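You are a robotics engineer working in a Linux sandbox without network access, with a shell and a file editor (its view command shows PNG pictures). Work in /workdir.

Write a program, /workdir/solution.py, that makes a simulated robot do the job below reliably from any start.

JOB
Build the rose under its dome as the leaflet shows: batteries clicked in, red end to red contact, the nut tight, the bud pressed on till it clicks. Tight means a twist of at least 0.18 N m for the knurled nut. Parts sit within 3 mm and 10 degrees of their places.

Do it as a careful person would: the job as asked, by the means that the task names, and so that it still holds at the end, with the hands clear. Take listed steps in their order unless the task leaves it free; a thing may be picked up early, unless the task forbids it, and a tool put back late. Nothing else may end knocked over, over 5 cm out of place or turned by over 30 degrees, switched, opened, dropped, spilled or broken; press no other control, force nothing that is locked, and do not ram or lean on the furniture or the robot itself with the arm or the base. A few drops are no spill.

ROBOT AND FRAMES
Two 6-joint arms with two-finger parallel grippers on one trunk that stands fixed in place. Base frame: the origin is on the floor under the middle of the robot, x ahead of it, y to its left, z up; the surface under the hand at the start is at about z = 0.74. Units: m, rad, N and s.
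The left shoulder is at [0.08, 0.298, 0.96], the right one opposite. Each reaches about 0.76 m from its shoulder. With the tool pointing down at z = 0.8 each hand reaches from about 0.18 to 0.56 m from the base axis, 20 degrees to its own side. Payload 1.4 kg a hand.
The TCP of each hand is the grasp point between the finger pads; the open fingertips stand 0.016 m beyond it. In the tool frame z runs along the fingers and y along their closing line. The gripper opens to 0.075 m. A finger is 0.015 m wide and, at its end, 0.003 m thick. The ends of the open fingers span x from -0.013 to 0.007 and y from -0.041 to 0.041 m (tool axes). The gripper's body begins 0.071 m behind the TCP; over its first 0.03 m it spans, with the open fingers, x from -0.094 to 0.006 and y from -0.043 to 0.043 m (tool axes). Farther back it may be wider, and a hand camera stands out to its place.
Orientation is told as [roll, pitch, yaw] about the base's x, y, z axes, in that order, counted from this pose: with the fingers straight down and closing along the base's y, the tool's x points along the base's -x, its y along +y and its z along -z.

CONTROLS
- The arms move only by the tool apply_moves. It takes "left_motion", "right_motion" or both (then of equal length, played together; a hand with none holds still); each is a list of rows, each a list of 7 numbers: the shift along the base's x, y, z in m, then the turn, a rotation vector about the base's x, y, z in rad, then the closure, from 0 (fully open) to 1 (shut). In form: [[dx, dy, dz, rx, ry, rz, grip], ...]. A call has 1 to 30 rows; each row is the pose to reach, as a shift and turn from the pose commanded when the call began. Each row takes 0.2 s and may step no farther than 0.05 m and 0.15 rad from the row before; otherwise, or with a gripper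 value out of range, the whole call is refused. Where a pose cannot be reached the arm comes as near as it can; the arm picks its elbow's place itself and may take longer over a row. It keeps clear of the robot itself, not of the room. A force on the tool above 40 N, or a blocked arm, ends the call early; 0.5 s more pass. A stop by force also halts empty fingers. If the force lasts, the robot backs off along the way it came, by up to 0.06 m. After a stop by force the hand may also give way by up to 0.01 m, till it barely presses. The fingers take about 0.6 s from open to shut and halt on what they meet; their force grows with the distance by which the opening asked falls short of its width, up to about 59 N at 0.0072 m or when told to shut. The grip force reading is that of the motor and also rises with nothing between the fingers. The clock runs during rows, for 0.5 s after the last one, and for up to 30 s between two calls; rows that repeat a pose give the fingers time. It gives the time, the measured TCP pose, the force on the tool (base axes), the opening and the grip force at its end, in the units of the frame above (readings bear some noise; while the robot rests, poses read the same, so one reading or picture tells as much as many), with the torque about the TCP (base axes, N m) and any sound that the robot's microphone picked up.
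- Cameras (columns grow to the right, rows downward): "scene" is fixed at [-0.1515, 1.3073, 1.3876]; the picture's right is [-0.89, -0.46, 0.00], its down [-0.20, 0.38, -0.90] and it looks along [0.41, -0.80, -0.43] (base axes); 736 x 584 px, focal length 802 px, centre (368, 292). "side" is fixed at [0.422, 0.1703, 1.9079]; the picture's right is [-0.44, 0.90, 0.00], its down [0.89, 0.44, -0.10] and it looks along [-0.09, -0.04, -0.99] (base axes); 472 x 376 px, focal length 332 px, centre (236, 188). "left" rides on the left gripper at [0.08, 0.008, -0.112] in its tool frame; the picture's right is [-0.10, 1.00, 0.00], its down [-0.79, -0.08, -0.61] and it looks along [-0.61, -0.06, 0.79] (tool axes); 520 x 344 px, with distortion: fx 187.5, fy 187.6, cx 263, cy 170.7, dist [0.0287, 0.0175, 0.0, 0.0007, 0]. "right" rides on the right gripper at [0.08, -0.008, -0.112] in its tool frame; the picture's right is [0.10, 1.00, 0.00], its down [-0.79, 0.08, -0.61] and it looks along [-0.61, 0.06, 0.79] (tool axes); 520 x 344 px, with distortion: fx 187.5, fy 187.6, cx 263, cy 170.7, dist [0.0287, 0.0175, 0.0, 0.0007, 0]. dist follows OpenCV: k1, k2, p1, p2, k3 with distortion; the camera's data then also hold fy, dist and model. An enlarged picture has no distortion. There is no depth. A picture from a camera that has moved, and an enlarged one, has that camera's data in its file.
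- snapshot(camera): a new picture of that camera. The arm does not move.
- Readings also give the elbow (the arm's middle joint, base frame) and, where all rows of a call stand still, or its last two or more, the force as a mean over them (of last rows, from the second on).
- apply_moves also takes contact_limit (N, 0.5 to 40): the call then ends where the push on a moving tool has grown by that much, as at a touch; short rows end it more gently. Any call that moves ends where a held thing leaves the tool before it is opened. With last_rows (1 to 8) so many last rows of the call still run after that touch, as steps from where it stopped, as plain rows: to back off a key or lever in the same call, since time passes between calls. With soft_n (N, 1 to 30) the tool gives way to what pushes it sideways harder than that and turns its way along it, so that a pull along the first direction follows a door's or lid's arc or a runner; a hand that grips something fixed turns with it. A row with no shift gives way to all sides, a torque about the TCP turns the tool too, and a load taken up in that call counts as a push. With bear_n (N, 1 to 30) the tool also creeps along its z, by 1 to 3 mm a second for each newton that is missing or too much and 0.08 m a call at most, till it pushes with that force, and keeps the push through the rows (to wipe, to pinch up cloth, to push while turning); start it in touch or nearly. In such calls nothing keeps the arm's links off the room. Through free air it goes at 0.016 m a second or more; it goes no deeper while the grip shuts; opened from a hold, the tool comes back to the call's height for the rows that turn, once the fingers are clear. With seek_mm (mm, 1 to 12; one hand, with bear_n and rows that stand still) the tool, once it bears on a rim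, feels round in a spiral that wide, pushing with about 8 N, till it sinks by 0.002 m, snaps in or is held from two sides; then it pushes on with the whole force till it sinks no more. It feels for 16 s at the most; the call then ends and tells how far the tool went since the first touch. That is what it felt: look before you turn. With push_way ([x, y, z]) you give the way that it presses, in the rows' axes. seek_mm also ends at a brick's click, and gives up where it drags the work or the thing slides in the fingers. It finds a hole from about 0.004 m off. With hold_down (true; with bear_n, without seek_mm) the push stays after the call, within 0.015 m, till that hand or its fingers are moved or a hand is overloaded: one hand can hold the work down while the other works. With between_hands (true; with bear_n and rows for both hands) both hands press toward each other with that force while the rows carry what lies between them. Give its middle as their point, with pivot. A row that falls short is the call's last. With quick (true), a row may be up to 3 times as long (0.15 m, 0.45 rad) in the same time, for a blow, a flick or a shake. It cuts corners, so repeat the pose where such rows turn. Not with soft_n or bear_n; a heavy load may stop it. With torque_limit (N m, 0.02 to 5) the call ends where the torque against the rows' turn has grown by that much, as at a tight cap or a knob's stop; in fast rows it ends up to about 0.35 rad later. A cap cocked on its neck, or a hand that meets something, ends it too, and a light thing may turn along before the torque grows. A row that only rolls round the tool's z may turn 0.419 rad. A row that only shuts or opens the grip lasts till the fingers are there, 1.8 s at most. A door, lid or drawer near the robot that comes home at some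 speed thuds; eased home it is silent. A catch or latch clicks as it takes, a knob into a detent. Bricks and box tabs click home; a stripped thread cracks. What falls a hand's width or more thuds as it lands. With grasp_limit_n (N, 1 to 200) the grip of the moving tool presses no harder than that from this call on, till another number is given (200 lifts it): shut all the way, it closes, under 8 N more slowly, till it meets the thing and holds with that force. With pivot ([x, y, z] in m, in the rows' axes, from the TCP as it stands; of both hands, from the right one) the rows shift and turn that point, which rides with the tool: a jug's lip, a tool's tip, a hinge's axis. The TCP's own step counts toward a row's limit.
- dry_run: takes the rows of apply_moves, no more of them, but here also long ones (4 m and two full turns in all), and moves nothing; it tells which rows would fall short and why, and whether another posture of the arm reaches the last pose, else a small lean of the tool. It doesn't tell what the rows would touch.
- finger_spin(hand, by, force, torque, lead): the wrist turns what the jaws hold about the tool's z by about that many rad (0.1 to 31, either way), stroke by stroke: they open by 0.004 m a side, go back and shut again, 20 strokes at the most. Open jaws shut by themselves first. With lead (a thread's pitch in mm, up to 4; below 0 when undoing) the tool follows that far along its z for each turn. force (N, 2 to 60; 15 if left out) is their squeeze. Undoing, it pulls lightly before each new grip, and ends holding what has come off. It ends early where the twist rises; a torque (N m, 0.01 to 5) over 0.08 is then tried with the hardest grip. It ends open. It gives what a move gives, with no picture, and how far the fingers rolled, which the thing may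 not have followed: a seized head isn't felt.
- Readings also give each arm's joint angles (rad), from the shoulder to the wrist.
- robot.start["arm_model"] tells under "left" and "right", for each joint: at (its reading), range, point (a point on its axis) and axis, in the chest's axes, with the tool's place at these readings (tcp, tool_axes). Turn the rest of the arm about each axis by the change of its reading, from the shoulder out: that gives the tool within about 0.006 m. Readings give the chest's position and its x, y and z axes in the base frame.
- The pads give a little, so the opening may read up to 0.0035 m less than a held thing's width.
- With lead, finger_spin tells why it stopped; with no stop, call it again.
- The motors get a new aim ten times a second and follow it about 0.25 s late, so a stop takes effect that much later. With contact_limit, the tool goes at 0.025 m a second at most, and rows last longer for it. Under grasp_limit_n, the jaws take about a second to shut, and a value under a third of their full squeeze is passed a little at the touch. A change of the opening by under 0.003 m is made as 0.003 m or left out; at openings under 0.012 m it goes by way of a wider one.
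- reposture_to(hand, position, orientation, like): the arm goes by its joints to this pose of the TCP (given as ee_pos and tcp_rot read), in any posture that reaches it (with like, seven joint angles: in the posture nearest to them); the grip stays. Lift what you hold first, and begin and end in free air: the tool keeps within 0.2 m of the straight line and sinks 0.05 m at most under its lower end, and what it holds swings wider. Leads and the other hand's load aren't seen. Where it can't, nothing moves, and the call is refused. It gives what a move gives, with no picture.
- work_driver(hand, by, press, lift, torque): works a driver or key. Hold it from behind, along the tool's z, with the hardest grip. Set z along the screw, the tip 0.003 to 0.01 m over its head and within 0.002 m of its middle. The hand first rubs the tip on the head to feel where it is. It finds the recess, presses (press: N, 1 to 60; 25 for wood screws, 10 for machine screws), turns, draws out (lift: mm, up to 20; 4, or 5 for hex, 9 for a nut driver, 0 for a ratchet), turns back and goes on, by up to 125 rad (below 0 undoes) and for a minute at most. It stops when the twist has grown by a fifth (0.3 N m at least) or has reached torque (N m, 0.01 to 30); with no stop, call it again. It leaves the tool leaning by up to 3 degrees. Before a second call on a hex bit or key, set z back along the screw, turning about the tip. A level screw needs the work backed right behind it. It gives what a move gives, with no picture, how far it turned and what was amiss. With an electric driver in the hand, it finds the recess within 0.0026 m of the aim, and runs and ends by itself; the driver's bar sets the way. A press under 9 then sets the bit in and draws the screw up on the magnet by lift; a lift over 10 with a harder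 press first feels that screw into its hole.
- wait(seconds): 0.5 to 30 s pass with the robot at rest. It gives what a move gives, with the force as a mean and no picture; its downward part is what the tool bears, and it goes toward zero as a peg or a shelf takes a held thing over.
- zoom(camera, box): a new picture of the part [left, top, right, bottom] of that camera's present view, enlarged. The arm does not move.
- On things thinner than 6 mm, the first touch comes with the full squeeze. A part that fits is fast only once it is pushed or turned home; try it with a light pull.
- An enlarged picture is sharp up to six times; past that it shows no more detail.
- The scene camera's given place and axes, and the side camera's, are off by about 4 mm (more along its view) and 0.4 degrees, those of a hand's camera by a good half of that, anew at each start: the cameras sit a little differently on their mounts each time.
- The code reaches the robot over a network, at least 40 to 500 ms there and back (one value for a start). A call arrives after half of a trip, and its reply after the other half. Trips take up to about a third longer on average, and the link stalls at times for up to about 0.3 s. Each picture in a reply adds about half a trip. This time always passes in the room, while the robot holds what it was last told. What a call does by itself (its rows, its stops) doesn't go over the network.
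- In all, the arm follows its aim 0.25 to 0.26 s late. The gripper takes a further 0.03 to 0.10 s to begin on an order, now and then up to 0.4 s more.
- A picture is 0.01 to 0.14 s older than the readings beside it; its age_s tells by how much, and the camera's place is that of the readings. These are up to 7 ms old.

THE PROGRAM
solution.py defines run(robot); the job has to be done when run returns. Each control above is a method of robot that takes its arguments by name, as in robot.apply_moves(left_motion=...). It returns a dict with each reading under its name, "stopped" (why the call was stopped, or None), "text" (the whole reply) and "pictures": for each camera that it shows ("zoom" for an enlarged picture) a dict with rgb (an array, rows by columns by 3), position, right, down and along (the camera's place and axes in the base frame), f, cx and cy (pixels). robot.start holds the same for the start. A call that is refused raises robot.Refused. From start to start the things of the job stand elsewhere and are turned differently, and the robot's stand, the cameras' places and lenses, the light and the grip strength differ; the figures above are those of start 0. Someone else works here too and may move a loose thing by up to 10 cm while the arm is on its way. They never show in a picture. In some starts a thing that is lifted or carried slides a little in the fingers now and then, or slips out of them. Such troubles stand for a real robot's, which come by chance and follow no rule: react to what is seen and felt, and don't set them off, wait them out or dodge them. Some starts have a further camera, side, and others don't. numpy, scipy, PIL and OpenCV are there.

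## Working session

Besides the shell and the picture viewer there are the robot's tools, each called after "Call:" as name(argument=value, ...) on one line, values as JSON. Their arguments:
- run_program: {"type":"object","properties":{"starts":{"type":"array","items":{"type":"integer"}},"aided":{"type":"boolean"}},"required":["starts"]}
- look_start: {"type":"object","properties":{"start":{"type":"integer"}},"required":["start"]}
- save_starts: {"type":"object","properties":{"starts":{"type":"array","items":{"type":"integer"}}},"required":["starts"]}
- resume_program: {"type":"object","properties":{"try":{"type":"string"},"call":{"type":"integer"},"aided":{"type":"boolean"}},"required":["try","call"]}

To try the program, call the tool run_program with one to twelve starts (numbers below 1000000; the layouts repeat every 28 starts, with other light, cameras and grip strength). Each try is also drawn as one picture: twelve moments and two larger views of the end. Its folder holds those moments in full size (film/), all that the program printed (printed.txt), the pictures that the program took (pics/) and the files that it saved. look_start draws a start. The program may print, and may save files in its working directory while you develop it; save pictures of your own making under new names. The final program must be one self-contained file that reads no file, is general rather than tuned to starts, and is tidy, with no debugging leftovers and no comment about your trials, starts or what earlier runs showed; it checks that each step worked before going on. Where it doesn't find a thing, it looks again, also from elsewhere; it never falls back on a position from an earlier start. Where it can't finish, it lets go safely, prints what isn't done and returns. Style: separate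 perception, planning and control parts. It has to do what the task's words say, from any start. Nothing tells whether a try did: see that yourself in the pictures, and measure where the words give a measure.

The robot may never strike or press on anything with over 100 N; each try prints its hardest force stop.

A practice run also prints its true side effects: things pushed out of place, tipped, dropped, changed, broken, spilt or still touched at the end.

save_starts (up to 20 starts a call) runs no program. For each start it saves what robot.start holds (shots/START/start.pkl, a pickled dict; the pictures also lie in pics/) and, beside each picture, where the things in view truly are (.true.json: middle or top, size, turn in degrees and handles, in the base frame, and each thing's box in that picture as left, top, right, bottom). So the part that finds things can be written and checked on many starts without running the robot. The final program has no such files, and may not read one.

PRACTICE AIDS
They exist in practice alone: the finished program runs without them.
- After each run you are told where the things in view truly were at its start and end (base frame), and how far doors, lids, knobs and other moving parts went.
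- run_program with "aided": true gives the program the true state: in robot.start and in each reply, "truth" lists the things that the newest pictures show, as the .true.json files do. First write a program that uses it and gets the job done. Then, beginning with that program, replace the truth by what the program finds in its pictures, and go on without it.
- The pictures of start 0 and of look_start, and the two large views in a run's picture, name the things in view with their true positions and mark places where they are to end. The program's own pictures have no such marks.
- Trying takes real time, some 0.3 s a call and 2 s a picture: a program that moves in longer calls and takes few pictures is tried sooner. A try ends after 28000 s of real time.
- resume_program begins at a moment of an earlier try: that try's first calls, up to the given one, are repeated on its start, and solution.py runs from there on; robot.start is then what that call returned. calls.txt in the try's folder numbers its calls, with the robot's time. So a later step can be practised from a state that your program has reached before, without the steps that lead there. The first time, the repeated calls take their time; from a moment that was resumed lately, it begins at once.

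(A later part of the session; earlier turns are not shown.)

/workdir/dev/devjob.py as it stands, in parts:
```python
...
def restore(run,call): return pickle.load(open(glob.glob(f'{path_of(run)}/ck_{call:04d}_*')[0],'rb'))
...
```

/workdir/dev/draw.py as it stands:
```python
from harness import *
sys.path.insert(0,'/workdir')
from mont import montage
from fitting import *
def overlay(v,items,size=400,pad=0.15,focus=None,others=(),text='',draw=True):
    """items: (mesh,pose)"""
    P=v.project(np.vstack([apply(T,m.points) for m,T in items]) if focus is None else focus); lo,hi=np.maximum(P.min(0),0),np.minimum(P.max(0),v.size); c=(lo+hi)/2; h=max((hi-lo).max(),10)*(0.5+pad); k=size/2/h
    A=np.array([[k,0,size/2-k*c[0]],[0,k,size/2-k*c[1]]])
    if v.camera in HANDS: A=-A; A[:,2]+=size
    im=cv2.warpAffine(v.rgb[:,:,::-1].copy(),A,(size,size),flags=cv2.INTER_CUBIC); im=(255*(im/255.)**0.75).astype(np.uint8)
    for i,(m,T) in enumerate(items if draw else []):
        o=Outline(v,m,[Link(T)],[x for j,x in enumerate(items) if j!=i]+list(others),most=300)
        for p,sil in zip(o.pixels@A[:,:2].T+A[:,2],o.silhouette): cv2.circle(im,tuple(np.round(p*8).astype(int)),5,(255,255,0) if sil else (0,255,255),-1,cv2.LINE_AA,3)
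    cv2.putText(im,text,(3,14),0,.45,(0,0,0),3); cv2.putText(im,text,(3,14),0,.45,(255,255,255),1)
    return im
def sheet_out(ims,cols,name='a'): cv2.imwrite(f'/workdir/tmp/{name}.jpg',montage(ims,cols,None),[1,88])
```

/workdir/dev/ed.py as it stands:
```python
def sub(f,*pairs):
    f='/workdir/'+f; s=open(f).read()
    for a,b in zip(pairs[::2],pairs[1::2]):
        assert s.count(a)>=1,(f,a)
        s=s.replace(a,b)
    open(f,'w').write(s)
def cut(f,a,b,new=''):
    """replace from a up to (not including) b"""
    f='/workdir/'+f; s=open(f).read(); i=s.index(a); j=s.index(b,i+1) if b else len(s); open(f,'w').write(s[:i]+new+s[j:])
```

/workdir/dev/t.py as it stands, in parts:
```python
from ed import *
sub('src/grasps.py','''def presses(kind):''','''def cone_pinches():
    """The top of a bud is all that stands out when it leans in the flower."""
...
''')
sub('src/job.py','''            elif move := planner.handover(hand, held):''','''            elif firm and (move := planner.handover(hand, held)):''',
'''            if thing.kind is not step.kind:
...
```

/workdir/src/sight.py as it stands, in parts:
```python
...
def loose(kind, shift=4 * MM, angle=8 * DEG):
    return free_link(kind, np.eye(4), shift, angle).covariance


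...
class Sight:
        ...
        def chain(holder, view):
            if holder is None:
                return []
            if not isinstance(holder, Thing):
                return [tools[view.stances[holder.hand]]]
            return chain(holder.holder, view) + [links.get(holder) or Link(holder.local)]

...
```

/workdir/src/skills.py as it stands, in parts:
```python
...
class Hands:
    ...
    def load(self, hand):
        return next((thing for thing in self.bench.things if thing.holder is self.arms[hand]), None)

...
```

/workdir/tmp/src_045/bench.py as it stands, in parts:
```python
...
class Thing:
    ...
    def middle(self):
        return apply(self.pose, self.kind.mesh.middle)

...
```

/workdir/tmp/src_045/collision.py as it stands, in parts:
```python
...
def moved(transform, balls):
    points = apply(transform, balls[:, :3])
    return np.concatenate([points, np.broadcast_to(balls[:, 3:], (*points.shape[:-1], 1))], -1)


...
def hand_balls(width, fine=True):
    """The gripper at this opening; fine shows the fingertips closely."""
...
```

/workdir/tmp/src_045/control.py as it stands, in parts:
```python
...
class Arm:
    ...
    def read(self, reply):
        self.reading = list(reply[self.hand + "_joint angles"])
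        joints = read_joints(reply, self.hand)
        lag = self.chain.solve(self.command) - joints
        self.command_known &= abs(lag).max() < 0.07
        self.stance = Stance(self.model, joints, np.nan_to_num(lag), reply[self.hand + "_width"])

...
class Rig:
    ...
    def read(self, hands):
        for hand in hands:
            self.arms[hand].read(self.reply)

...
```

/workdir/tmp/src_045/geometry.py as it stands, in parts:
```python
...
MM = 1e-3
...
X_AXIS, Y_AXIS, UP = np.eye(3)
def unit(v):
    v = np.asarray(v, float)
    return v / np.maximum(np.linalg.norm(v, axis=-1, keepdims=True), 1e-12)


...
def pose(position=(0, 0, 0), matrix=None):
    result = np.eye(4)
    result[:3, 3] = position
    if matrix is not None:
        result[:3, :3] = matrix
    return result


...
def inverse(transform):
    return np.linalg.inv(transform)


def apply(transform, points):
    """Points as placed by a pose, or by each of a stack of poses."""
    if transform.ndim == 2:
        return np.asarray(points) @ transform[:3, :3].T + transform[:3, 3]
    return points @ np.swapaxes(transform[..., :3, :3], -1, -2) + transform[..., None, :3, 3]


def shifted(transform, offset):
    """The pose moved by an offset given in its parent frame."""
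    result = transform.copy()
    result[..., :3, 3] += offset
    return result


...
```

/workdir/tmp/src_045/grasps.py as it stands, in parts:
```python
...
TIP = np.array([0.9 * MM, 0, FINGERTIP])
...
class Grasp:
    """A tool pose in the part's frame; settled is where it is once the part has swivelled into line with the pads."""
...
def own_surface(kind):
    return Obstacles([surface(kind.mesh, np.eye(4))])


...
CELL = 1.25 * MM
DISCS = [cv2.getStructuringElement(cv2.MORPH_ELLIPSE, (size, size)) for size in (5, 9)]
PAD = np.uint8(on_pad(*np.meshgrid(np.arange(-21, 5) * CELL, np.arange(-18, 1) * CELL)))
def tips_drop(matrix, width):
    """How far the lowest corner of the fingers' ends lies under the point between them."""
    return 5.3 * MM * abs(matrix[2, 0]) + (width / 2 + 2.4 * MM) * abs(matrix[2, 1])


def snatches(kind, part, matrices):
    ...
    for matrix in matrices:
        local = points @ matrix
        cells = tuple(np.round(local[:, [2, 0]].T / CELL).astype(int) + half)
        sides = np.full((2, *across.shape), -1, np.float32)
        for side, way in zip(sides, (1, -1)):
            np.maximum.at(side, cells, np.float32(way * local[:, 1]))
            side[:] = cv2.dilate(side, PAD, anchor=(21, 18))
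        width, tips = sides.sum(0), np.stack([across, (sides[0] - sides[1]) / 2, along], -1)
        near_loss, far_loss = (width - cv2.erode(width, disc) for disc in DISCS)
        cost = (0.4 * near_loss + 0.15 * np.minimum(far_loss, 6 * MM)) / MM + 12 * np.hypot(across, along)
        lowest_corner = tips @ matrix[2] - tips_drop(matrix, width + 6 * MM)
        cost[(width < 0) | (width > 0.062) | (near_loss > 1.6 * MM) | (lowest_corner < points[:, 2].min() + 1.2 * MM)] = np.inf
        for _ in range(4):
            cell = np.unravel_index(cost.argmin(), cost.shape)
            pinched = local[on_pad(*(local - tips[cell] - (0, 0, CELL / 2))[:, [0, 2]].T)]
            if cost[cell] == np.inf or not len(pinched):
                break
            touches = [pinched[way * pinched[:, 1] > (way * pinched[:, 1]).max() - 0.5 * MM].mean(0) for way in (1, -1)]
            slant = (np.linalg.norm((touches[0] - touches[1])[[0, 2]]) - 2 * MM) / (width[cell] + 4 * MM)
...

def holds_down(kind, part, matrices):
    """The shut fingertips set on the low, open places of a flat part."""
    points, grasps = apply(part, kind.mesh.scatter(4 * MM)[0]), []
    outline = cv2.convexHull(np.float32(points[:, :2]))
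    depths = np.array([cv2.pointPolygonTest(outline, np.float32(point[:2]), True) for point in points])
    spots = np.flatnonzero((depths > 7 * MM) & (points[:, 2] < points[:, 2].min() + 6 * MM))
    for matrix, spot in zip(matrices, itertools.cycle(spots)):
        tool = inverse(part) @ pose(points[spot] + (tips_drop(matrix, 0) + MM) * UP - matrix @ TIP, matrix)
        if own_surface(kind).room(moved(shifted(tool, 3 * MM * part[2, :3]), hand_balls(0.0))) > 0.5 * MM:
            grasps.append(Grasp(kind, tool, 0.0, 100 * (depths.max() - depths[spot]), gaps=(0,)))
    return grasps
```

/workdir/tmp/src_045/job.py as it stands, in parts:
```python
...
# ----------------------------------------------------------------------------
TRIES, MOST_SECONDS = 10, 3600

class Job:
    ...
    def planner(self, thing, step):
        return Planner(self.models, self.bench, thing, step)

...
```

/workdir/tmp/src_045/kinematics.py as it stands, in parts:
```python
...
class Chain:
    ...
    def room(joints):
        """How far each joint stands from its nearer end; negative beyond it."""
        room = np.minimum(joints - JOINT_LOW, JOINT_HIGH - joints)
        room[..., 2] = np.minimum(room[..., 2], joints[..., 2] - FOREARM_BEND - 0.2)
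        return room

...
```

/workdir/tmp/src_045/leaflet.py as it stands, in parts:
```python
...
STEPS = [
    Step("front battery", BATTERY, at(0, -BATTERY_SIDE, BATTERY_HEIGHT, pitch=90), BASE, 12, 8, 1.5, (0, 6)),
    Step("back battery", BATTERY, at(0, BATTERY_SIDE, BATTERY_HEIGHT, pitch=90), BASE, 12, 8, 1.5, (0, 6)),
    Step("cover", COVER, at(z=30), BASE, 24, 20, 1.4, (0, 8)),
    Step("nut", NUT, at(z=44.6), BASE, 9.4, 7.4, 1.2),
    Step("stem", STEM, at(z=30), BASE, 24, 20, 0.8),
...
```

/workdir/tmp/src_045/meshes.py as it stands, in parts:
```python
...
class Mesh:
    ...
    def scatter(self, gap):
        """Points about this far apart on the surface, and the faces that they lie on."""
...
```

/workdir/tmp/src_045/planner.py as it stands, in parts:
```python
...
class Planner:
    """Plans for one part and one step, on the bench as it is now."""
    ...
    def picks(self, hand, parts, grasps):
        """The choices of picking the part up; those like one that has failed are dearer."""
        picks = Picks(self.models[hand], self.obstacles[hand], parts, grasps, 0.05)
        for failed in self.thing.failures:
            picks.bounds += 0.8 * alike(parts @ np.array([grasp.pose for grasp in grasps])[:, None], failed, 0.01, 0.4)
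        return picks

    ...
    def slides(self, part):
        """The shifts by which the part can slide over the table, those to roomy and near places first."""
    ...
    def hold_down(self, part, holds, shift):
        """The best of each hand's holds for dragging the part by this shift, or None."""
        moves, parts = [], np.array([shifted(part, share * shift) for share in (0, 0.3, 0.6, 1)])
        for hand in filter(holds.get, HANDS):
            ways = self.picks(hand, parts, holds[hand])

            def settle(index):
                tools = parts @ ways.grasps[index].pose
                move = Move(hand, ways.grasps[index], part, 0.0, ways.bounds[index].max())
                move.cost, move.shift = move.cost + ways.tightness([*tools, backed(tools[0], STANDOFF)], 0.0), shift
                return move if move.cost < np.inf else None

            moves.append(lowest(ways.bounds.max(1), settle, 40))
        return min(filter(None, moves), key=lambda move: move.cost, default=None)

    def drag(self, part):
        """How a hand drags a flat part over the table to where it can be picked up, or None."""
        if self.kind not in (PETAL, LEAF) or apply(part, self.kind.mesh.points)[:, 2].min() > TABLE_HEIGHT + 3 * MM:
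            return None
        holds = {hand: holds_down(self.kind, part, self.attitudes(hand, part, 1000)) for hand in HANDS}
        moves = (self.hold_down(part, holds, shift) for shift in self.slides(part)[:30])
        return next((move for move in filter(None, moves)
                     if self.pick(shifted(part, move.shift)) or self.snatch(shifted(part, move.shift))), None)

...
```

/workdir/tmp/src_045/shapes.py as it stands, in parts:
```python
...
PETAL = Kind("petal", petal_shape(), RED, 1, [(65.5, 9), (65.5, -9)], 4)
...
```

```bash
cd /workdir && cat src/scout.py src/shapes.py
```

```text
import numpy as np
from geometry import *
from kinematics import *
from shapes import *
from spotting import *
from bench import *
from control import *
from sight import *
from skills import *
from survey import *

# ----------------------------------------------------------------------------
# Noticing that things have moved, and finding them again.
# ----------------------------------------------------------------------------
STRAY = 0.14


class Scout:
    def __init__(self, hands):
        self.hands, self.rig, self.bench, self.sight = hands, hands.rig, hands.bench, hands.sight
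        self.cameras, self.shown = self.sight.cameras, {}

    def colour_shares(self, view, thing):
        """How surely each point on a thing shows in its own colour; nan where it is hidden."""
        mesh = thing.kind.mesh
        points, faces = mesh.scatter(max(3 * MM, mesh.radius / 20))
        solid = mesh.colours[faces] != GLASS
        points, colours = apply(thing.pose, points[solid]), mesh.colours[faces[solid]]
        clear = view.shows(points) & ~meets(view, points, [other.shape for other in self.bench.things], 3 * MM)[0]
        shares = view.palette(view.sample(view.project(points)[None])[0])[np.arange(len(points)), colours]
        return np.where(clear, shares, np.nan)

    def moved_things(self):
        """The loose things that have lost their colour in a fixed camera's picture since they last showed in it."""
        view, moved = self.cameras.take("scene"), []
        for thing in self.bench.things:
            if thing.holder is None and thing.kind is not LEAFLET:
                shares = self.colour_shares(view, thing)
                place, before = self.shown.get(thing, (thing.middle, shares))
                if np.linalg.norm(place - thing.middle) > 4 * MM:
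                    place, before = thing.middle, shares
                both = np.isfinite(shares + before)
                if before[both].sum() > max(4, 0.2 * np.nansum(before)) and shares[both].sum() < 0.55 * before[both].sum():
                    note("moved", thing.kind.name, "%.1f %.1f" % (before[both].sum(), shares[both].sum()))  # dev
                    moved.append(thing)
                self.shown[thing] = place, np.where(np.isfinite(shares), shares, before)
        return moved

    def empty_hands(self):
        return [hand for hand in HANDS if not self.hands.load(hand)]

    def views_round(self, marks, points, count):
        """Pictures of these points from so many lookouts of each empty hand, and from the fixed cameras."""
        views = []
        for hand in self.empty_hands():
            self.hands.rise(hand)
            self.hands.park(hand)
        for hand in self.empty_hands():
            for _ in range(count):
                if self.hands.post(hand, marks, [view.pose[:3, 3] for view in views], -0.1):
                    views += filter(None, [self.cameras.enlarge(hand, points)])
            self.hands.park(hand)
        return views + list(filter(None, [self.cameras.enlarge(camera, points) for camera in self.cameras.fixed]))

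    def views_of_bench(self, swing):
        """The first round of pictures again, with the arms swung aside by this angle."""
        views = []
        for hand in self.empty_hands():
            for posture in SURVEY_POSTURES + swing * np.eye(6)[0]:
                if self.hands.travel(hand, posture):
                    views += self.cameras.beyond_fingers(hand)
            self.hands.park(hand)
        return views + [view for camera in self.cameras.fixed for view in self.cameras.tiles(camera, BENCH, 2.6)]

    def take_in(self, views, low, high, lost=None):
        """Brings the bench up to date with what these views show of a stretch of it."""
        bench, bases = self.bench, self.bench.of(BASE)
        self.cameras.calibration.pin(views)
        before = list(bench.things)
        bench.drop_unseen(views, low, high, lost)
        chart = Chart(views, low, high)
        bench.find_flat_things(chart)
        bench.find_tall_things(chart)
        bench.find_small_parts(chart)
        for thing in bench.of(BASE) + bench.of(CALYX):
            if thing not in before:
                thing.pose = spun_to_marks(thing.kind, thing.pose, best_views(views, thing.middle, thing.kind.mesh.radius, 8))
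        for old in bases:
            for new in bench.of(BASE):
                old.pose = new.pose
                bench.things.remove(new)
            bench.things.append(old)
        for thing in bench.things:  # dev
            if thing not in before:  # dev
                note("found", thing.kind.name, "%.2f" % thing.agreement, thing.middle, thing.kind.unrest(thing.pose) / DEG + 1)  # dev

    def views_of_base(self):
        base = self.bench.of(BASE)[0]
        return self.views_round(marks_on(base) + 0.02 * UP, np.vstack([box(base.middle, 0.09), base.middle + 0.14 * UP]), 3)

    def search_base(self, kind):
        if self.bench.of(BASE) and kind is not DOME:
            middle, views = self.bench.of(BASE)[0].middle[:2], self.views_of_base()
            self.cameras.calibration.pin(views)
            self.bench.find_on_base(kind, Chart(views, middle - 0.09, middle + 0.09))
            for thing in self.bench.of(kind):  # dev
                note("on base?", thing.kind.name, "%.2f" % thing.agreement, thing.middle)  # dev

    def search(self, kind, lost=None, in_seat=bool):
        """Looks round where a thing was lost, over the whole bench, in its seat and on the base; tells whether none is lacking.

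        The bench goes first, since a part is easily mistaken among the rose's own.
        """
        if lost:
            spot = np.r_[lost.middle[:2], TABLE_HEIGHT + 0.01]
            marks = spot + np.stack(np.meshgrid(*[np.linspace(-0.07, 0.07, 5)] * 2, [0]), -1).reshape(-1, 3)
            reach = STRAY + (kind.mesh.radius if kind in UPRIGHT else 0)
            points = np.vstack([box(spot, reach)[[0, 1, 3, 4]], spot + 2 * kind.mesh.middle])
            self.take_in(self.views_round(marks, points, 3), spot[:2] - reach, spot[:2] + reach, lost)
        for swing in (0.0, 0.15):
            if self.bench.lacks(kind):
                self.take_in(self.views_of_bench(swing), BENCH_LOW, BENCH_HIGH)
            if self.bench.lacks(kind) and not in_seat():
                self.search_base(kind)
        return not self.bench.lacks(kind)

    def lies_elsewhere(self, thing):
        """Whether one more loose thing of a built-in part's kind turns up, and not in that part's place."""
        self.bench.things.remove(thing)
        try:
            self.search(thing.kind, thing)
        finally:
            self.bench.things = [other for other in self.bench.things
                                 if other.kind is not thing.kind or np.linalg.norm(other.middle - thing.middle) > 4 * MM] + [thing]
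        return len(self.bench.of(thing.kind)) > thing.kind.count
import numpy as np
from geometry import *
from meshes import *

# ----------------------------------------------------------------------------
# The shapes of the kit's parts and of the things on the bench, in millimetres.
# Each stands on z = 0 with its axis along z, as it does in the finished rose.
# ----------------------------------------------------------------------------
TABLE_HEIGHT = 0.74
BATTERY_SIDE, BATTERY_HEIGHT = 29, 21
POST_TOP, PETAL_CIRCLE = 54, 13


def at(x=0, y=0, z=0, yaw=0, pitch=0, roll=0):
    """A pose from millimetres and degrees."""
    return pose(np.array([x, y, z]) * MM, rotation(UP * yaw * DEG) @ rotation(Y_AXIS * pitch * DEG)
                @ rotation(X_AXIS * roll * DEG))


def rod(radius, low, high, colour, square=False):
    return lathe([(0, low), (radius, low), (radius, high), (0, high)], colour, 8 if square else 12,
                 square=range(4) if square else ())


def base_shape():
    """The label faces -y and the red contacts stand on the +x side."""
    label = [[(76 * np.sin(angle), -76 * np.cos(angle), z) for angle in np.linspace(-19.2, 19.2, 7) * DEG] for z in (8, 23.6)]
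    solids = [lathe([(0, 0), (69, 0), (69, 3.3), (76, 3.3), (76, 28), (73, 36), (64.5, 36), (64.5, 30), (52, 30), (52, 10),
                     (0, 10)], BROWN, 48),
              sheet(np.array(label), 0.7, BRASS),
              lathe([(0, 10), (8, 10), (8, 53), (7, POST_TOP), (3.25, POST_TOP), (3.25, 27), (0, 27)],
                    [BRASS] * 4 + [DARK] * 2, 24, square=(4, 5))]
    for y in (-BATTERY_SIDE, BATTERY_SIDE):
        for x, colour in ((16, RED), (-16, WHITE)):
            solids.append(block((x - 2.9, y - 7.4, 10), (x + 2.9, y + 7.4, 14), DARK))
            solids += [block((x - 2.9, y + 7.4 * way, 10), (x + 2.9, y + 10.3 * way, 21.3), DARK) for way in (1, -1)]
            solids.append(block((26.3 * np.sign(x), y - 3.8, 10), (28.1 * np.sign(x), y + 3.8, 26), colour))
    return Mesh(*solids)


def battery_shape():
    """Centred on its middle, the red end up."""
    return Mesh(lathe([(0, -25), (7, -25), (7, 8.8), (7, 23.7), (2.6, 23.7), (2.6, 25.2), (0, 25.2)],
                      [DARK, DARK, RED, RED, WHITE, WHITE], 20))


def stem_shape():
    return Mesh(lathe([(0, 0), (2.4, 0), (3, 0.8), (3, 105), (2.44, 106), (0, 106)], GREEN, 8, square=range(6)),
                lathe([(0, 105), (2.5, 105), (2.5, 110.4), (1.5, 112), (0, 112)], GREEN, 16))


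def leaf_shape():
    """The blade points along +x."""
    x = np.array([8.6, 11.8, 14.9, 18.5, 21.5, 24.9, 27.8, 29.4, 31.2, 34.5, 37.6, 40.8, 44.1, 47.2, 50.1])
    half = np.array([0.5, 2.9, 6.5, 11.3, 12.1, 14.8, 13.6, 14, 14.6, 12, 11.5, 8.2, 6.4, 3.3, 0.9])
    u = (x - x[0]) / np.ptp(x)
    z = 8.63 + 8.58 * u + 4 * u * (1 - u) * (3.28 + 2.06 * u)
    blade = np.stack([np.stack([x, side * half, z + 0.28 * abs(side) * half], 1) for side in (-1, 0, 1)], 1)
    collar = lathe([(3.25, 0), (6.1, 0), (7, 0.9), (7, 13.1), (6.1, 14), (3.25, 14)], GREEN, 24, True, (0, 5))
    return Mesh(collar, sheet(blade, 1.16, GREEN), rod(1.3, 6, 9.6, GREEN).at(at(z=8.5, pitch=90)))


def calyx_shape():
    cup = lathe([(3.25, 0), (7.1, 0), (7, 2), (16.4, 6.6), (19.5, 11), (19.5, 19), (3.25, 19)], GREEN, 32, True, (0, 6))
    holes = [block((PETAL_CIRCLE - 2.25, -2.25, 18), (PETAL_CIRCLE + 2.25, 2.25, 19.02), DARK).at(at(yaw=90 * k))
             for k in range(4)]
    return Mesh(cup, *holes)


def petal_wall(up, across):
    """Points of a petal's wall for shares up (0 to 1) and across (-1 to 1); the tab's root is the origin."""
    t = up * (1 - 0.23 * across ** 2 - 0.02 * across ** 4)
    radius = 14.86 + 13.59 * t ** 0.72 + 4 * t * (1 - t) * (11.64 - 3.86 * t) + 14.28 * t ** 6
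    angle = np.interp(up, [0, 0.1, 0.2, 0.3, 0.4, 1], [10.3, 24, 32.3, 37.2, 39.5, 39.8]) * across * DEG
    return np.stack([radius * np.cos(angle) - PETAL_CIRCLE, radius * np.sin(angle), 0.68 + 39.56 * t], -1)


def petal_shape():
    """The flower's outside is +x."""
    wall = petal_wall(np.linspace(0, 1, 11)[:, None], np.linspace(-1, 1, 9))
    tab = lathe([(0, -12), (1.1, -12), (2, -11.1), (2, 1.5), (0, 1.5)], RED, 8, square=range(5))
    return Mesh(sheet(wall, 1.33, RED), tab)


def ring_shape(lobes, height, radius, half_angle, bulge, overlap):
    across = np.linspace(-1, 1, 7)
    t = np.linspace(0, 1, 7)[:, None] ** 1.3 * (1 - 0.2 * across ** 2)
    out = (7.5 + (radius - 7.5) * np.sin(t * np.pi / 2) + 4 * t * (1 - t) * bulge * (1.85 - 1.7 * t)
           + across * (overlap + (1 - overlap) * t))
    angle = half_angle * DEG * across
    wall = np.stack([out * np.cos(angle), out * np.sin(angle), 5.3 + (height - 5.3) * t], -1)
    hub = lathe([(4.47, 0), (7.5, 0), (7.5, 10), (4.47, 10)], RED, 16, True)
    return Mesh(hub, *[sheet(wall, 1, RED).at(at(yaw=360 * k / lobes)) for k in range(lobes)])


def dome_shape():
    crown = [(61 * np.cos(t), 112 + 48 * np.sin(t)) for t in np.linspace(0, np.pi / 2, 8)]
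    knob = [(0, 159.2), (10.8, 159.2), (6.8, 162.9), (6.8, 167), (11.8, 170), (11.8, 180), (9.3, 182), (0, 182)]
    return Mesh(lathe([(61, 0)] + crown, GLASS, 40), lathe(knob, BRASS, 24))


def far_board_shape():
    return Mesh(block((-55, -135, 0), (55, 135, 16), WOOD), *[rod(4, 15, 28, WOOD).at(at(-30, y)) for y in (-10, 90)])


def near_board_shape():
    pegs = [(-30, -47.5, 3, 26), (-30, 37.5, 3, 26), (-30, 122.5, 3, 26), (30, 57.5, 3, 21), (30, -52.5, 2.2, 18)]
    return Mesh(block((-55, -137.5, 0), (55, 137.5, 12), WOOD),
                *[rod(half, 11, top, WOOD, True).at(at(x, y)) for x, y, half, top in pegs])


def cradle_shape():
    return Mesh(block((-40, -35, 0), (40, 35, 8), WOOD),
                *[block((x - 1.5, y - 3, 7), (x + 1.5, y + 3, 15.5), WOOD) for x in (-31, -13, 13, 31) for y in (-16, 16)])


def tray_shape():
    corners = np.array([(-1, -1, 0), (1, -1, 0), (1, 1, 0), (-1, 1, 0)])
    return Mesh(capped([corners * (48 - inset, 58.5 - inset, 0) + (0, 0, z)
                        for inset, z in ((0, 0), (0, 23), (2.5, 23), (2.5, 3))], RED))


def leaflet_shape():
    """The stand with a margin round it; the sheet's lower edge lies along y and leans back toward +x."""
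    section = [(-2, 0), (-2, 4), (150, 275), (175, 275), (200, 0)]
    return Mesh(capped([[(x, y, z) for x, z in section] for y in (-218, 218)], WHITE))


class Kind:
    """A sort of thing: its shape, its main colour, its symmetry about z (0 for round) and how it tends to lie."""

    def __init__(self, name, mesh, colour, symmetry=1, rests=((0, 0),), count=1):
        self.name, self.mesh, self.colour, self.symmetry, self.count = name, mesh, colour, symmetry, count
        self.rests = [at(pitch=pitch) @ at(yaw=spin) for pitch, spin in rests]
        for rest in self.rests:
            rest[2, 3] = -apply(rest, mesh.points)[:, 2].min()
        self.footprint = max(np.linalg.norm(((mesh.points - mesh.middle) @ rest[:2, :3].T), axis=1).max() for rest in self.rests)
        count = symmetry if 0 < symmetry < 5 and symmetry != 3 else 24
        self.turns = np.array([at(yaw=360 * k / count) for k in range(count)])

    def unrest(self, transform):
        """The angle by which a pose leans from the nearest way in which this kind tends to lie."""
        if self.symmetry == 1:
            return min(np.arccos(np.clip(rest[2, :3] @ transform[2, :3], -1, 1)) for rest in self.rests)
        return min(abs(np.arccos(rest[2, 2]) - np.arccos(np.clip(transform[2, 2], -1, 1))) for rest in self.rests)


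BASE = Kind("base", base_shape(), BROWN)
BATTERY = Kind("battery", battery_shape(), RED, 0, [(90, 0)], 2)
COVER = Kind("cover", Mesh(lathe([(8.6, 0), (56, 0), (56, 4), (17, 4), (15, 14), (8.6, 14)], OLIVE, 40, True)), OLIVE, 0)
NUT = Kind("nut", Mesh(lathe([(8.4, 0), (15.5, 0), (15.5, 8.4), (14.5, 9.4), (8.4, 9.4)], BRASS, 32, True)), BRASS, 0)
STEM = Kind("stem", stem_shape(), GREEN, 4, [(90, 0)])
LEAF = Kind("leaf", leaf_shape(), GREEN, 1, [(21, 0), (23.5, 28), (23.5, -28)], 3)
CALYX = Kind("calyx", calyx_shape(), GREEN, 4)
PETAL = Kind("petal", petal_shape(), RED, 1, [(65.5, 9), (65.5, -9)], 4)
LARGE_RING = Kind("large ring", ring_shape(5, 41.6, 25.5, 46.1, 2.95, 0.26), RED, 5)
SMALL_RING = Kind("small ring", ring_shape(3, 36.6, 17.5, 76.8, 1.45, 0.09), RED, 3)
BUD = Kind("bud", Mesh(lathe([(0, 7), (2.6, 7), (2.6, 0.8), (3.4, 0), (6.2, 0), (6.9, 6), (8.5, 14), (8.5, 25.7),
                              (4, 34), (0, 34)], PINK, 20)), PINK, 0, [(90, 0), (0, 0)])
DOME = Kind("dome", dome_shape(), BRASS, 0)
FAR_BOARD = Kind("far board", far_board_shape(), WOOD)
NEAR_BOARD = Kind("near board", near_board_shape(), WOOD)
CRADLE = Kind("cradle", cradle_shape(), WOOD, 2)
TRAY = Kind("tray", tray_shape(), RED, 2)
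LEAFLET = Kind("leaflet", leaflet_shape(), WHITE)
```

```bash
cd /workdir && grep -n "def grounded" -A8 src/*.py && grep -n "def wipe" -A22 src/control.py && cat runs/045_start90/notes.txt | tail -70 | cut -c1-170
```

```text
src/spotting.py:177:def grounded(kind, transform):
src/spotting.py-178-    """The pose raised out of the table if it sinks in."""
src/spotting.py-179-    return shifted(transform, UP * max(0, TABLE_HEIGHT - apply(transform, kind.mesh.points)[:, 2].min()))
src/spotting.py-180-
src/spotting.py-181-
src/spotting.py-182-def silhouette_gains(kind, lying, centre, shifts, views, scenery):
src/spotting.py-183-    """How well the views' colours bear out each attitude with its middle at each shift from the centre."""
src/spotting.py-184-    mesh = kind.mesh
src/spotting.py-185-    cell = max(1.4 * MM, mesh.radius / 16)
231:    def wipe(self, hand, goal, force):
232-        """Presses down where the tool is, moves to the goal against the friction, and eases off."""
233-        arm = self.arms[hand]
234-        path = arm.paced(arm.line([goal]), 0.2)
235-        push = force * (0.4 * unit(goal[:3, 3] - arm.pose[:3, 3]) - UP)
236-        pushes = [*np.linspace(0 * UP, -force * UP, 3), *[push] * len(path), -force * UP, 0 * UP]
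237-        self.play({hand: arm.commands([*[arm.joints] * 3, *path, *path[[-1, -1]]], np.array(pushes))})
238-
239-    def unload(self, hand):
240-        """Stops making up for the weight of what the hand has set down."""
241-        arm = self.arms[hand]
242-        if arm.weight:
243-            self.play({hand: arm.commands([arm.joints] * 2, [arm.weight / 2 * -UP, arm.weight * -UP])})
244-            arm.weight = 0.0
245-
246-    def open_to(self, hand, width):
247-        self.play({hand: [self.arms[hand].command]}, width)
248-
249-    def shut(self, hand, force=200):
250-        self.arms[hand].closure = 1.0
251-        self.play({hand: [self.arms[hand].command]}, grasp_limit_n=force)
[622] hold petal 0.87 d[3.9 -0.5 -5.0 6deg] ri/sc
[627] before handover petal 0.84 d[0.3 -0.1 -0.1 1deg] le/ri/sc
[628] at grasp [0.9 1.3 0.2] elbow 2.25
[629] shut 2.9 35.0
[633] hold petal 0.80 d[0.8 0.5 -0.3 1deg] le/ri
[633] seat 0.1 22.9 0.0
[639] aim petal 0.76 d[0.3 0.2 -0.5 1deg] calyx 0.72 d[0.0 0.2 0.2 3deg] all 0.71 le/sc/ri
[639] hover [ 1.4 -0.5 21.3]
[642] lowered [0. 0. 0.] [ 0.7 0.4 15.3] [0.6 0.7 0.7] 12.0
[643] down [-0.1 0.7 0.7] 0.0
[647] raw [ 0.8 -0.1 0.1]
[647] CHECK petal 0.85 d[0.8 -0.1 0.1 3deg] calyx 0.71 d[-0.3 0.1 -0.2 3deg] [ 0.8 -0.1 0.1] 3 le/sc
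[647] ===== left petal t=912
[648] PLAN front petal left 1.9 60.7 w 0.0 makeshift [-42.4 42.4 0. ]
[652] before pick petal 0.84 d[-1.3 -0.2 -2.2 1deg] le/si
[653] on it [0.9 -0.1 0.7 0deg]
[654] dragged [-2.1 -1.8 -4.4 1deg]
[657] before pick petal 0.17 d[0.2 0.0 -0.2 9deg] le/si
[657] TROUBLE the petal is not where it was
[676] refit large ring 0.74
[676] refit petal 0.05
[676] [0.7363 0.0314] [('petal', 0.66), ('petal', 0.6), ('petal', 0.39), ('petal', 0.38), ('petal', 0.37)]
[676] [0.7521 0.0258] [('petal', 0.7), ('petal', 0.58), ('petal', 0.4)]
[676] found petal 0.70 [752.1 25.8 744.3] 6.2
[676] TROUBLE the petal cannot be picked up
[693] refit petal 0.66
[693] TROUBLE the petal cannot be picked up
[710] refit petal 0.72
[710] TROUBLE the petal cannot be picked up
[727] refit petal 0.58
[727] TROUBLE the petal cannot be picked up
[744] refit petal 0.54
[744] TROUBLE the petal cannot be picked up
[761] refit petal 0.6
[761] PLAN front petal left 2.3 61.3 w 0.0 makeshift [-42.4 42.4 0. ]
[764] before pick petal 0.84 d[-0.5 -0.0 -0.3 1deg] le/si
[765] on it [0.4 -0.1 -1.1 0deg]
[766] dragged [-0.0 -1.8 -1.2 0deg]
[769] before pick petal 0.10 d[1.3 0.2 -2.7 5deg] le/si
[769] TROUBLE the petal is not where it was
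[788] refit large ring 0.76
[788] refit petal 0.01
[788] [0.7327 0.0361] [('petal', 0.74), ('petal', 0.59), ('petal', 0.46)]
[788] found petal 0.74 [746.6 32. 744.3] 6.2
[788] PLAN front petal left 1.6 60.9 w 0.0 makeshift [-55.4 23. 0. ]
[791] before pick petal 0.84 d[-1.3 -1.0 -2.3 1deg] le/si
[791] PLAN front petal left 2.0 62.3 w 0.0 makeshift [ 0. 60. 0.]
[794] before pick petal 0.83 d[-0.4 0.7 -0.2 1deg] le/si
[794] TROUBLE the petal cannot be picked up
[813] refit petal 0.63
[813] PLAN front petal left 1.8 60.5 w 0.0 makeshift [-55.4 23. 0. ]
[816] before pick petal 0.85 d[-0.8 -0.7 -0.4 1deg] le/si
[817] on it [0.6 -0.2 -0.0 0deg]
[818] dragged [-1.3 2.1 -2.9 0deg]
[821] before pick petal 0.19 d[2.8 -2.6 -1.9 16deg] le/si
[821] TROUBLE the petal is not where it was
[840] refit large ring 0.51
[840] refit petal 0.07
[840] [0.7143 0.0423] [('petal', 0.69), ('petal', 0.58), ('petal', 0.36)]
[840] found petal 0.69 [725.9 38.4 743.9] 8.2
[840] PLAN front petal left 0.6 59.2 w 0.0 makeshift [-42.4 42.4 0. ]
[843] before pick petal 0.91 d[-1.0 -0.6 -1.6 2deg] le/si
[844] on it [-0.4 -0.0 -0.1 0deg]
[845] dragged [-3.5 -0.9 -3.1 1deg]
[848] before pick petal 0.88 d[6.4 -3.5 -2.8 12deg] le/si
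[848] PLAN front petal left 2.5 50.5 w 3.7 makeshift None
[851] before pick petal 0.88 d[-0.3 0.2 -0.5 1deg] le/si
[852] at grasp [ 0.7 1.4 -0.6] elbow 0.71
[853] shut 0.0 9.2
[855] TROUBLE the fingers missed the petal
```

```bash
cd /workdir && python3 - <<'E'
import sys; sys.path.insert(0,'dev')
from ed import *
sub('src/job.py','TRIES, MOST_SECONDS = 10, 3600','TRIES, MOST_SECONDS = 20, 3600')
sub('src/grasps.py','for size in (5, 9)]','for size in (5, 7, 9)]',
'''        near_loss, far_loss = (width - cv2.erode(width, disc) for disc in DISCS)
        cost = (0.4 * near_loss + 0.15 * np.minimum(far_loss, 6 * MM)) / MM + 12 * np.hypot(across, along)
''','''        near_loss, *far_losses = (np.minimum(width - cv2.erode(width, disc), 6 * MM) for disc in DISCS)
        cost = (0.4 * near_loss + 0.15 * sum(far_losses)) / MM + 12 * np.hypot(across, along)
''')
E
cat > dev/t10.py <<'E'
"""offline: far petals at random yaws, upright and flipped: what the planner does"""
from devjob import *
import time
J=restore('045_start90',647)
p=J.bench.loose(PETAL)[0]; step=[s for s in STEPS if s.name=='front petal'][0]
print(p.middle, [ (t.kind.name,t.middle.round(3)) for t in J.bench.things if t.holder is None and np.linalg.norm(t.middle-p.middle)<.15])
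rng=np.random.default_rng(int(sys.argv[1]))
from scipy.spatial import ConvexHull
P=PETAL.mesh.points; H=ConvexHull(P); c=PETAL.mesh.scatter(MM)[0].mean(0)
rests=[]
for eq,s in zip(H.equations,H.simplices):
    q=c-eq[:3]*(eq[:3]@c+eq[3]); T=P[s]; w=np.linalg.lstsq(np.vstack([T.T,np.ones(3)]),np.r_[q,1],rcond=None)[0]
    if w.min()>0: rests.append((eq[:3],-(eq[:3]@c+eq[3]),w.min()))
for r in rests: print(r[0].round(2),round(r[1]*1e3,1),round(r[2],2))
E
cd dev && OMP_NUM_THREADS=1 timeout 100 python3 t10.py 0
```

```text
[0.752  0.0251 0.7444] [('petal', array([0.752, 0.025, 0.744]))]
[ 0.9   0.08 -0.42] 4.6 0.06
[ 0.9  -0.08 -0.42] 4.7 0.05
[-0.88  0.    0.47] 7.1 0.26
```

```bash
cd /workdir && cat > dev/t10.py <<'E'
"""offline: far petals at random yaws, upright and flipped: what the planner does"""
from devjob import *
import time
J=restore('045_start90',647)
p=J.bench.loose(PETAL)[0]; step=[s for s in STEPS if s.name=='front petal'][0]
rng=np.random.default_rng(int(sys.argv[1]))
flip=at(pitch=-118); flip[2,3]=-apply(flip,PETAL.mesh.points)[:,2].min()
out=[]
for name,rest in (('up',PETAL.rests[0]),('flip',flip)):
  for x in (0.70,0.73,0.755):
    for k in range(3):
        yaw=rng.uniform(0,360); r=shifted(rest,-apply(rest,PETAL.mesh.middle)*(1,1,0))
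        p.pose=pose([x,0.03,TABLE_HEIGHT])@at(yaw=yaw)@r; p.failures=()
        pl=J.planner(p,step); res=[]
        for way in (Planner.pick,Planner.snatch,Planner.drag):
            t=time.time(); m=way(pl,p.pose)
            res.append('%s %s %.0fs'%(way.__name__,'-' if not m else '%.1f w%.0f'%(m.cost,m.grasp.width*1e3),time.time()-t))
            if m and way is not Planner.pick: out.append((f'{name} {x} {way.__name__} {m.cost:.1f}',m.tool,m.opening,p.pose.copy()))
        print(name,x,'%.0f'%yaw,'reach %.3f'%min(np.linalg.norm((p.middle-m.chain.foot)[:2]) for m in J.models.values()),res,flush=True)
pickle.dump(out,open('../tmp/pinch_t10.pkl','wb'))
E
cd dev && OMP_NUM_THREADS=1 timeout 500 python3 t10.py 0
```

```text
up 0.7 229 reach 0.695 ['pick - 0s', 'snatch 2.9 w6 1s', 'drag 1.0 w0 6s']
up 0.7 97 reach 0.695 ['pick - 0s', 'snatch 1.5 w2 2s', 'drag 0.7 w0 7s']
up 0.7 15 reach 0.695 ['pick - 0s', 'snatch 1.3 w2 2s', 'drag - 6s']
up 0.73 6 reach 0.722 ['pick - 0s', 'snatch 1.8 w2 1s', 'drag 1.4 w0 2s']
up 0.73 293 reach 0.722 ['pick - 0s', 'snatch 2.7 w7 1s', 'drag - 3s']
up 0.73 329 reach 0.722 ['pick - 0s', 'snatch 2.4 w2 1s', 'drag 3.5 w0 4s']
up 0.755 218 reach 0.746 ['pick - 0s', 'snatch - 0s', 'drag 2.1 w0 2s']
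up 0.755 263 reach 0.746 ['pick - 0s', 'snatch - 0s', 'drag - 1s']
up 0.755 196 reach 0.746 ['pick - 0s', 'snatch - 0s', 'drag - 1s']
flip 0.7 337 reach 0.695 ['pick - 0s', 'snatch 3.4 w3 2s', 'drag 1.5 w0 5s']
flip 0.7 294 reach 0.695 ['pick - 0s', 'snatch 2.0 w3 1s', 'drag 1.5 w0 5s']
flip 0.7 1 reach 0.695 ['pick - 0s', 'snatch 3.4 w4 2s', 'drag - 6s']
flip 0.73 309 reach 0.722 ['pick - 0s', 'snatch 1.8 w2 1s', 'drag 2.1 w0 4s']
flip 0.73 12 reach 0.722 ['pick - 0s', 'snatch - 1s', 'drag - 3s']
flip 0.73 263 reach 0.722 ['pick - 0s', 'snatch - 1s', 'drag 1.9 w0 4s']
flip 0.755 63 reach 0.746 ['pick - 0s', 'snatch - 0s', 'drag - 1s']
flip 0.755 311 reach 0.746 ['pick - 0s', 'snatch 1.9 w2 0s', 'drag 1.8 w0 2s']
flip 0.755 195 reach 0.746 ['pick - 0s', 'snatch - 0s', 'drag - 1s']
```

```bash
cd /workdir && ls shots | tr '\n' ' ' && ls shots/6 && python3 - <<'E'
import json,glob,numpy as np
out=[]
for d in glob.glob('shots/*'):
    seen={}
    for f in glob.glob(d+'/**/*.true.json',recursive=True):
        j=json.load(open(f)); L=j if isinstance(j,list) else j.get('things',j)
        for t in (L if isinstance(L,list) else L.values()):
            if 'petal' in t['name'] and 'ring' not in t['name'] and 'tray' not in t['name']: seen[t['name']+str(np.round(t.get('middle',t.get('top')),3))]=t
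    for t in seen.values():
        m=np.array(t.get('middle',t.get('top')))
        r=min(np.hypot(m[0]-.08,m[1]-s*.298) for s in (1,-1))
        if r>.67: out.append((round(r,3),d,t['name'],m.round(3).tolist(),t.get('turn')))
for o in sorted(out,reverse=True)[:25]: print(o)
E
```

```text
0 1 10 11 12 13 14 15 16 17 18 19 2 20 21 22 23 24 25 26 27 3 4 5 6 7 8 9 pics
start.pklTraceback (most recent call last):
  File "<stdin>", line 8, in <module>
    return _wrapfunc(a, 'round', decimals=decimals, out=out)
    return _wrapit(obj, method, *args, **kwds)
    result = getattr(arr, method)(*args, **kwds)
TypeError: unsupported operand type(s) for *: 'NoneType' and 'float'
```

```bash
cd /workdir && ls shots/pics | head -12; python3 - <<'E'
import json,glob
f=glob.glob('shots/pics/*side*.true.json')[0]; j=json.load(open(f)); print(f,str(j)[:900])
E
```

```text
ls: cannot access 'shots/pics': No such file or directory
Traceback (most recent call last):
  File "<stdin>", line 2, in <module>
IndexError: list index out of range
```

```bash
cd /workdir && ls shots/6/pics; python3 - <<'E'
import json,glob
f=glob.glob('shots/6/pics/*scene*.true.json')[0]; j=json.load(open(f)); print(f,[ (k,v) for k,v in (j.items() if isinstance(j,dict) else enumerate(j)) if 'petal' in str(v)][:2])
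E
```

```text
000_left.json
000_left.png
000_left.true.json
000_right.json
000_right.png
000_right.true.json
000_scene.json
000_scene.png
000_scene.true.json
000_side.json
000_side.png
000_side.true.json
shots/6/pics/000_scene.true.json [('things', [{'name': 'dome base', 'centre': [0.482, -0.109, 0.767], 'size': [0.152, 0.152, 0.054], 'yaw': -82.0, 'tilt': 0, 'foot_top_z': [0.74, 0.794], 'box': [357, 304, 444, 345]}, {'name': 'battery cover', 'centre': [0.343, -0.411, 0.747], 'size': [0.112, 0.112, 0.014], 'yaw': -113.0, 'tilt': 0, 'foot_top_z': [0.74, 0.754], 'box': [480, 295, 535, 309]}, {'name': 'rose stem', 'centre': [0.484, 0.027, 0.799], 'size': [0.006, 0.006, 0.112], 'yaw': -85.0, 'tilt': 0, 'foot_top_z': [0.743, 0.855], 'box': [372, 285, 377, 347]}, {'name': 'rose leaf', 'centre': [0.286, 0.209, 0.745], 'size': [0.057, 0.03, 0.022], 'yaw': 109.0, 'tilt': 46, 'foot_top_z': [0.719, 0.772], 'box': [464, 389, 489, 416]}, {'name': 'rose leaf', 'centre': [0.356, 0.324, 0.745], 'size': [0.057, 0.03, 0.022], 'yaw': -21.0, 'tilt': 21, 'foot_top_z': [0.723, 0.766], 'box': [379, 419, 420, 439]}, {'name': 'rose leaf', 'centre': [0.274, 0.017, 0.745], 'size': [0.057, 0.03, 0.022], 'yaw': 73.0, 'tilt': 24, 'foot_top_z': [0.722, 0.768], 'box': [497, 352, 519, 372]}, {'name': 'rose calyx', 'centre': [0.359, 0.218, 0.761], 'size': [0.039, 0.039, 0.019], 'yaw': 84.0, 'tilt': 0, 'foot_top_z': [0.752, 0.771], 'box': [404, 378, 434, 398]}, {'name': 'outer petal', 'centre': [0.769, 0.154, 0.744], 'size': [0.031, 0.045, 0.053], 'yaw': -177.0, 'tilt': 66, 'foot_top_z': [0.718, 0.771], 'box': [160, 352, 195, 365]}, {'name': 'outer petal', 'centre': [0.727, 0.262, 0.744], 'size': [0.031, 0.045, 0.053], 'yaw': -156.0, 'tilt': 66, 'foot_top_z': [0.718, 0.771], 'box': [139, 374, 182, 389]},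 {'name': 'outer petal', 'centre': [0.75, 0.027, 0.744], 'size': [0.031, 0.045, 0.053], 'yaw': 132.0, 'tilt': 66, 'foot_top_z': [0.718, 0.771], 'box': [215, 332, 242, 346]}, {'name': 'outer petal', 'centre': [0.535, -0.205, 0.744], 'size': [0.031, 0.045, 0.053], 'yaw': -59.0, 'tilt': 66, 'foot_top_z': [0.718, 0.771]}, {'name': 'large petal ring', 'centre': [0.596, 0.051, 0.76], 'size': [0.053, 0.053, 0.04], 'yaw': 103.0, 'tilt': 0, 'foot_top_z': [0.74, 0.78], 'box': [288, 325, 321, 355]}, {'name': 'small petal ring', 'centre': [0.569, 0.326, 0.757], 'size': [0.037, 0.037, 0.035], 'yaw': 41.0, 'tilt': 0, 'foot_top_z': [0.74, 0.775], 'box': [224, 384, 253, 417]}, {'name': 'clear dome', 'centre': [0.497, -0.452, 0.831], 'size': [0.122, 0.122, 0.182], 'yaw': 178.0, 'tilt': 0, 'foot_top_z': [0.74, 0.922], 'box': [410, 221, 468, 300]}, {'name': 'battery', 'centre': [0.338, -0.136, 0.747], 'size': [0.05, 0.014, 0.014], 'yaw': 22.0, 'tilt': 0, 'foot_top_z': [0.74, 0.754], 'box': [470, 329, 500, 338]}, {'name': 'battery', 'centre': [0.511, -0.348, 0.747], 'size': [0.05, 0.014, 0.014], 'yaw': 48.0, 'tilt': 0, 'foot_top_z': [0.74, 0.754], 'box': [408, 296, 432, 305]}])]
```

```bash
cd /workdir && python3 - <<'E'
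import json,glob,numpy as np
out=[]
for d in range(28):
    seen={}
    for f in glob.glob(f'shots/{d}/pics/*.true.json'):
        for t in json.load(open(f))['things']: seen[t['name']+str(t['centre'])]=t
    for t in seen.values():
        m=np.array(t['centre'])
        r=min(np.hypot(m[0]-.08,m[1]-s*.298) for s in (1,-1))
        if r>.66 and 'leaflet' not in t['name']: out.append((round(float(r),3),d,t['name'],m.round(3).tolist(),t['yaw']))
for o in sorted(out,reverse=True)[:30]: print(o)
E
```

```text
(0.723, 6, 'outer petal', [0.75, 0.027, 0.744], 132.0)
(0.705, 11, 'outer petal', [0.785, 0.286, 0.744], -130.0)
(0.704, 6, 'outer petal', [0.769, 0.154, 0.744], -177.0)
(0.694, 27, 'outer petal', [0.752, 0.123, 0.744], 155.0)
(0.691, 13, 'outer petal', [0.763, 0.192, 0.744], 131.0)
(0.687, 3, 'outer petal', [0.717, 0.041, 0.744], 139.0)
(0.686, 19, 'outer petal', [0.71, 0.027, 0.744], 172.0)
(0.686, 7, 'outer petal', [0.753, 0.432, 0.744], 118.0)
(0.682, 4, 'outer petal', [0.719, 0.06, 0.744], -124.0)
(0.662, 10, 'outer petal', [0.716, 0.114, 0.744], 174.0)
```

```bash
cd /workdir && python3 - <<'E'
import sys; sys.path.insert(0,'dev')
from ed import *
s=open('src/grasps.py').read()
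i=s.index('def holds_down')
s=s[:i]+'''def holds_down(kind, part, matrices):
    """The shut fingertips set on the open places of a flat part."""
    points, grasps = apply(part, kind.mesh.scatter(4 * MM)[0]), []
    outline = cv2.convexHull(np.float32(points[:, :2]))
    depths = np.array([cv2.pointPolygonTest(outline, np.float32(point[:2]), True) for point in points])
    spots = np.flatnonzero(depths > 7 * MM)
    for matrix, spot in zip(np.repeat(matrices, 2, 0), itertools.cycle(spots)):
        tool = inverse(part) @ pose(points[spot] + (tips_drop(matrix, 0) + MM) * UP - matrix @ TIP, matrix)
        if own_surface(kind).room(moved(shifted(tool, 3 * MM * part[2, :3]), hand_balls(0.0))) > 0.5 * MM:
            grasps.append(Grasp(kind, tool, 0.0, 100 * (depths.max() - depths[spot]), gaps=(0,)))
    return grasps


def purchase(kind, part, grasps, shift):
    """How far the part rises before the fingertips of each hold when they move by this shift."""
    points = apply(part, kind.mesh.scatter(2 * MM)[0])
    offsets = points - apply(part @ np.array([grasp.pose for grasp in grasps]), TIP)[:, None]
    ahead, aside = offsets @ unit(shift), offsets @ np.cross(UP, unit(shift))
    heights = np.where(abs(aside) < 3 * MM, offsets[..., 2], -0.01)
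    return np.where(ahead > 0, heights, -0.01).max(1) - np.where(abs(ahead) < 2 * MM, heights, -0.01).max(1)
'''
open('src/grasps.py','w').write(s)
sub('src/planner.py','''            ways = self.picks(hand, parts, holds[hand])

''','''            ways = self.picks(hand, parts, holds[hand])
            ways.bounds += 600 * np.clip(3 * MM - purchase(self.kind, part, ways.grasps, shift), 0, 3 * MM)[:, None]

''','''TABLE_HEIGHT + 3 * MM:
            return None
        holds''','''TABLE_HEIGHT + 6 * MM:
            return None
        holds''','''        moves = (self.hold_down(part, holds, shift) for shift in self.slides(part)[:30])
        return next((move for move in filter(None, moves)
''','''        moves = {move: move.cost + 0.04 * rank for rank, shift in enumerate(self.slides(part)[:30])
                 if (move := self.hold_down(part, holds, shift))}
        return next((move for move in sorted(moves, key=moves.get)
''')
E
grep -n "def apply" -A5 src/geometry.py
cd dev && sed -i 's/for x in (0.70,0.73,0.755)/for x in (0.73,0.75)/; s/yaw=rng.uniform(0,360)/yaw=rng.uniform(110,240)/; s/^            res.append(.*/&; m and m.shift is not None and res.append((m.shift*1e3).round().tolist()+[round(1e3*purchase(PETAL,p.pose,[m.grasp],m.shift)[0],1)])/' t10.py && OMP_NUM_THREADS=1 timeout 500 python3 t10.py 0
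```

```text
50:def apply(transform, points):
51-    """Points as placed by a pose, or by each of a stack of poses."""
52-    if transform.ndim == 2:
53-        return np.asarray(points) @ transform[:3, :3].T + transform[:3, 3]
54-    return points @ np.swapaxes(transform[..., :3, :3], -1, -2) + transform[..., None, :3, 3]
55-Traceback (most recent call last):
  File "/workdir/dev/t10.py", line 16, in <module>
    t=time.time(); m=way(pl,p.pose)
                     ~~~^^^^^^^^^^^
  File "/workdir/src/planner.py", line 356, in drag
    if (move := self.hold_down(part, holds, shift))}
                ~~~~~~~~~~~~~~^^^^^^^^^^^^^^^^^^^^
  File "/workdir/src/planner.py", line 339, in hold_down
    ways.bounds += 600 * np.clip(3 * MM - purchase(self.kind, part, ways.grasps, shift), 0, 3 * MM)[:, None]
                                          ~~~~~~~~^^^^^^^^^^^^^^^^^^^^^^^^^^^^^^^^^^^^^
  File "/workdir/src/grasps.py", line 217, in purchase
    offsets = points - apply(part @ np.array([grasp.pose for grasp in grasps]), TIP)[:, None]
              ~~~~~~~^~~~~~~~~~~~~~~~~~~~~~~~~~~~~~~~~~~~~~~~~~~~~~~~~~~~~~~~~~~~~~~~~~~~~~~~
ValueError: operands could not be broadcast together with shapes (950,3) (1277,1,1277,3) 
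```

```bash
cd /workdir && sed -i 's/for grasp in grasps\]), TIP)\[:, None\]/for grasp in grasps]), TIP[None])/' src/grasps.py && cd dev && OMP_NUM_THREADS=1 timeout 500 python3 t10.py 0 && python3 t8.py ../tmp/pinch_t10.pkl
```

```text
up 0.73 193 reach 0.722 ['pick - 0s', 'snatch 3.4 w2 1s', 'drag 0.9 w0 11s', [-42.0, 42.0, 0.0, np.float64(5.0)]]
up 0.73 145 reach 0.722 ['pick - 0s', 'snatch - 1s', 'drag 1.1 w0 11s', [-55.0, 23.0, 0.0, np.float64(2.8)]]
up 0.73 115 reach 0.722 ['pick - 0s', 'snatch 3.0 w4 2s', 'drag 0.8 w0 11s', [-55.0, 23.0, 0.0, np.float64(4.1)]]
up 0.75 112 reach 0.741 ['pick - 0s', 'snatch 2.5 w4 1s', 'drag 2.8 w0 4s', [-23.0, 55.0, 0.0, np.float64(2.4)]]
up 0.75 216 reach 0.741 ['pick - 0s', 'snatch 3.5 w2 0s', 'drag - 3s']
up 0.75 229 reach 0.741 ['pick - 0s', 'snatch - 0s', 'drag - 4s']
flip 0.73 189 reach 0.722 ['pick - 0s', 'snatch - 1s', 'drag 2.2 w0 13s', [-42.0, 42.0, 0.0, np.float64(1.6)]]
flip 0.73 205 reach 0.722 ['pick - 0s', 'snatch - 1s', 'drag 1.8 w0 14s', [-42.0, 42.0, 0.0, np.float64(1.5)]]
flip 0.73 181 reach 0.722 ['pick - 0s', 'snatch - 1s', 'drag 2.1 w0 13s', [-18.0, 8.0, 0.0, np.float64(2.5)]]
flip 0.75 232 reach 0.741 ['pick - 0s', 'snatch - 0s', 'drag - 11s']
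flip 0.75 216 reach 0.741 ['pick - 0s', 'snatch - 0s', 'drag - 5s']
flip 0.75 110 reach 0.741 ['pick - 0s', 'snatch - 0s', 'drag 2.6 w0 7s', [-23.0, 55.0, 0.0, np.float64(2.4)]]
```

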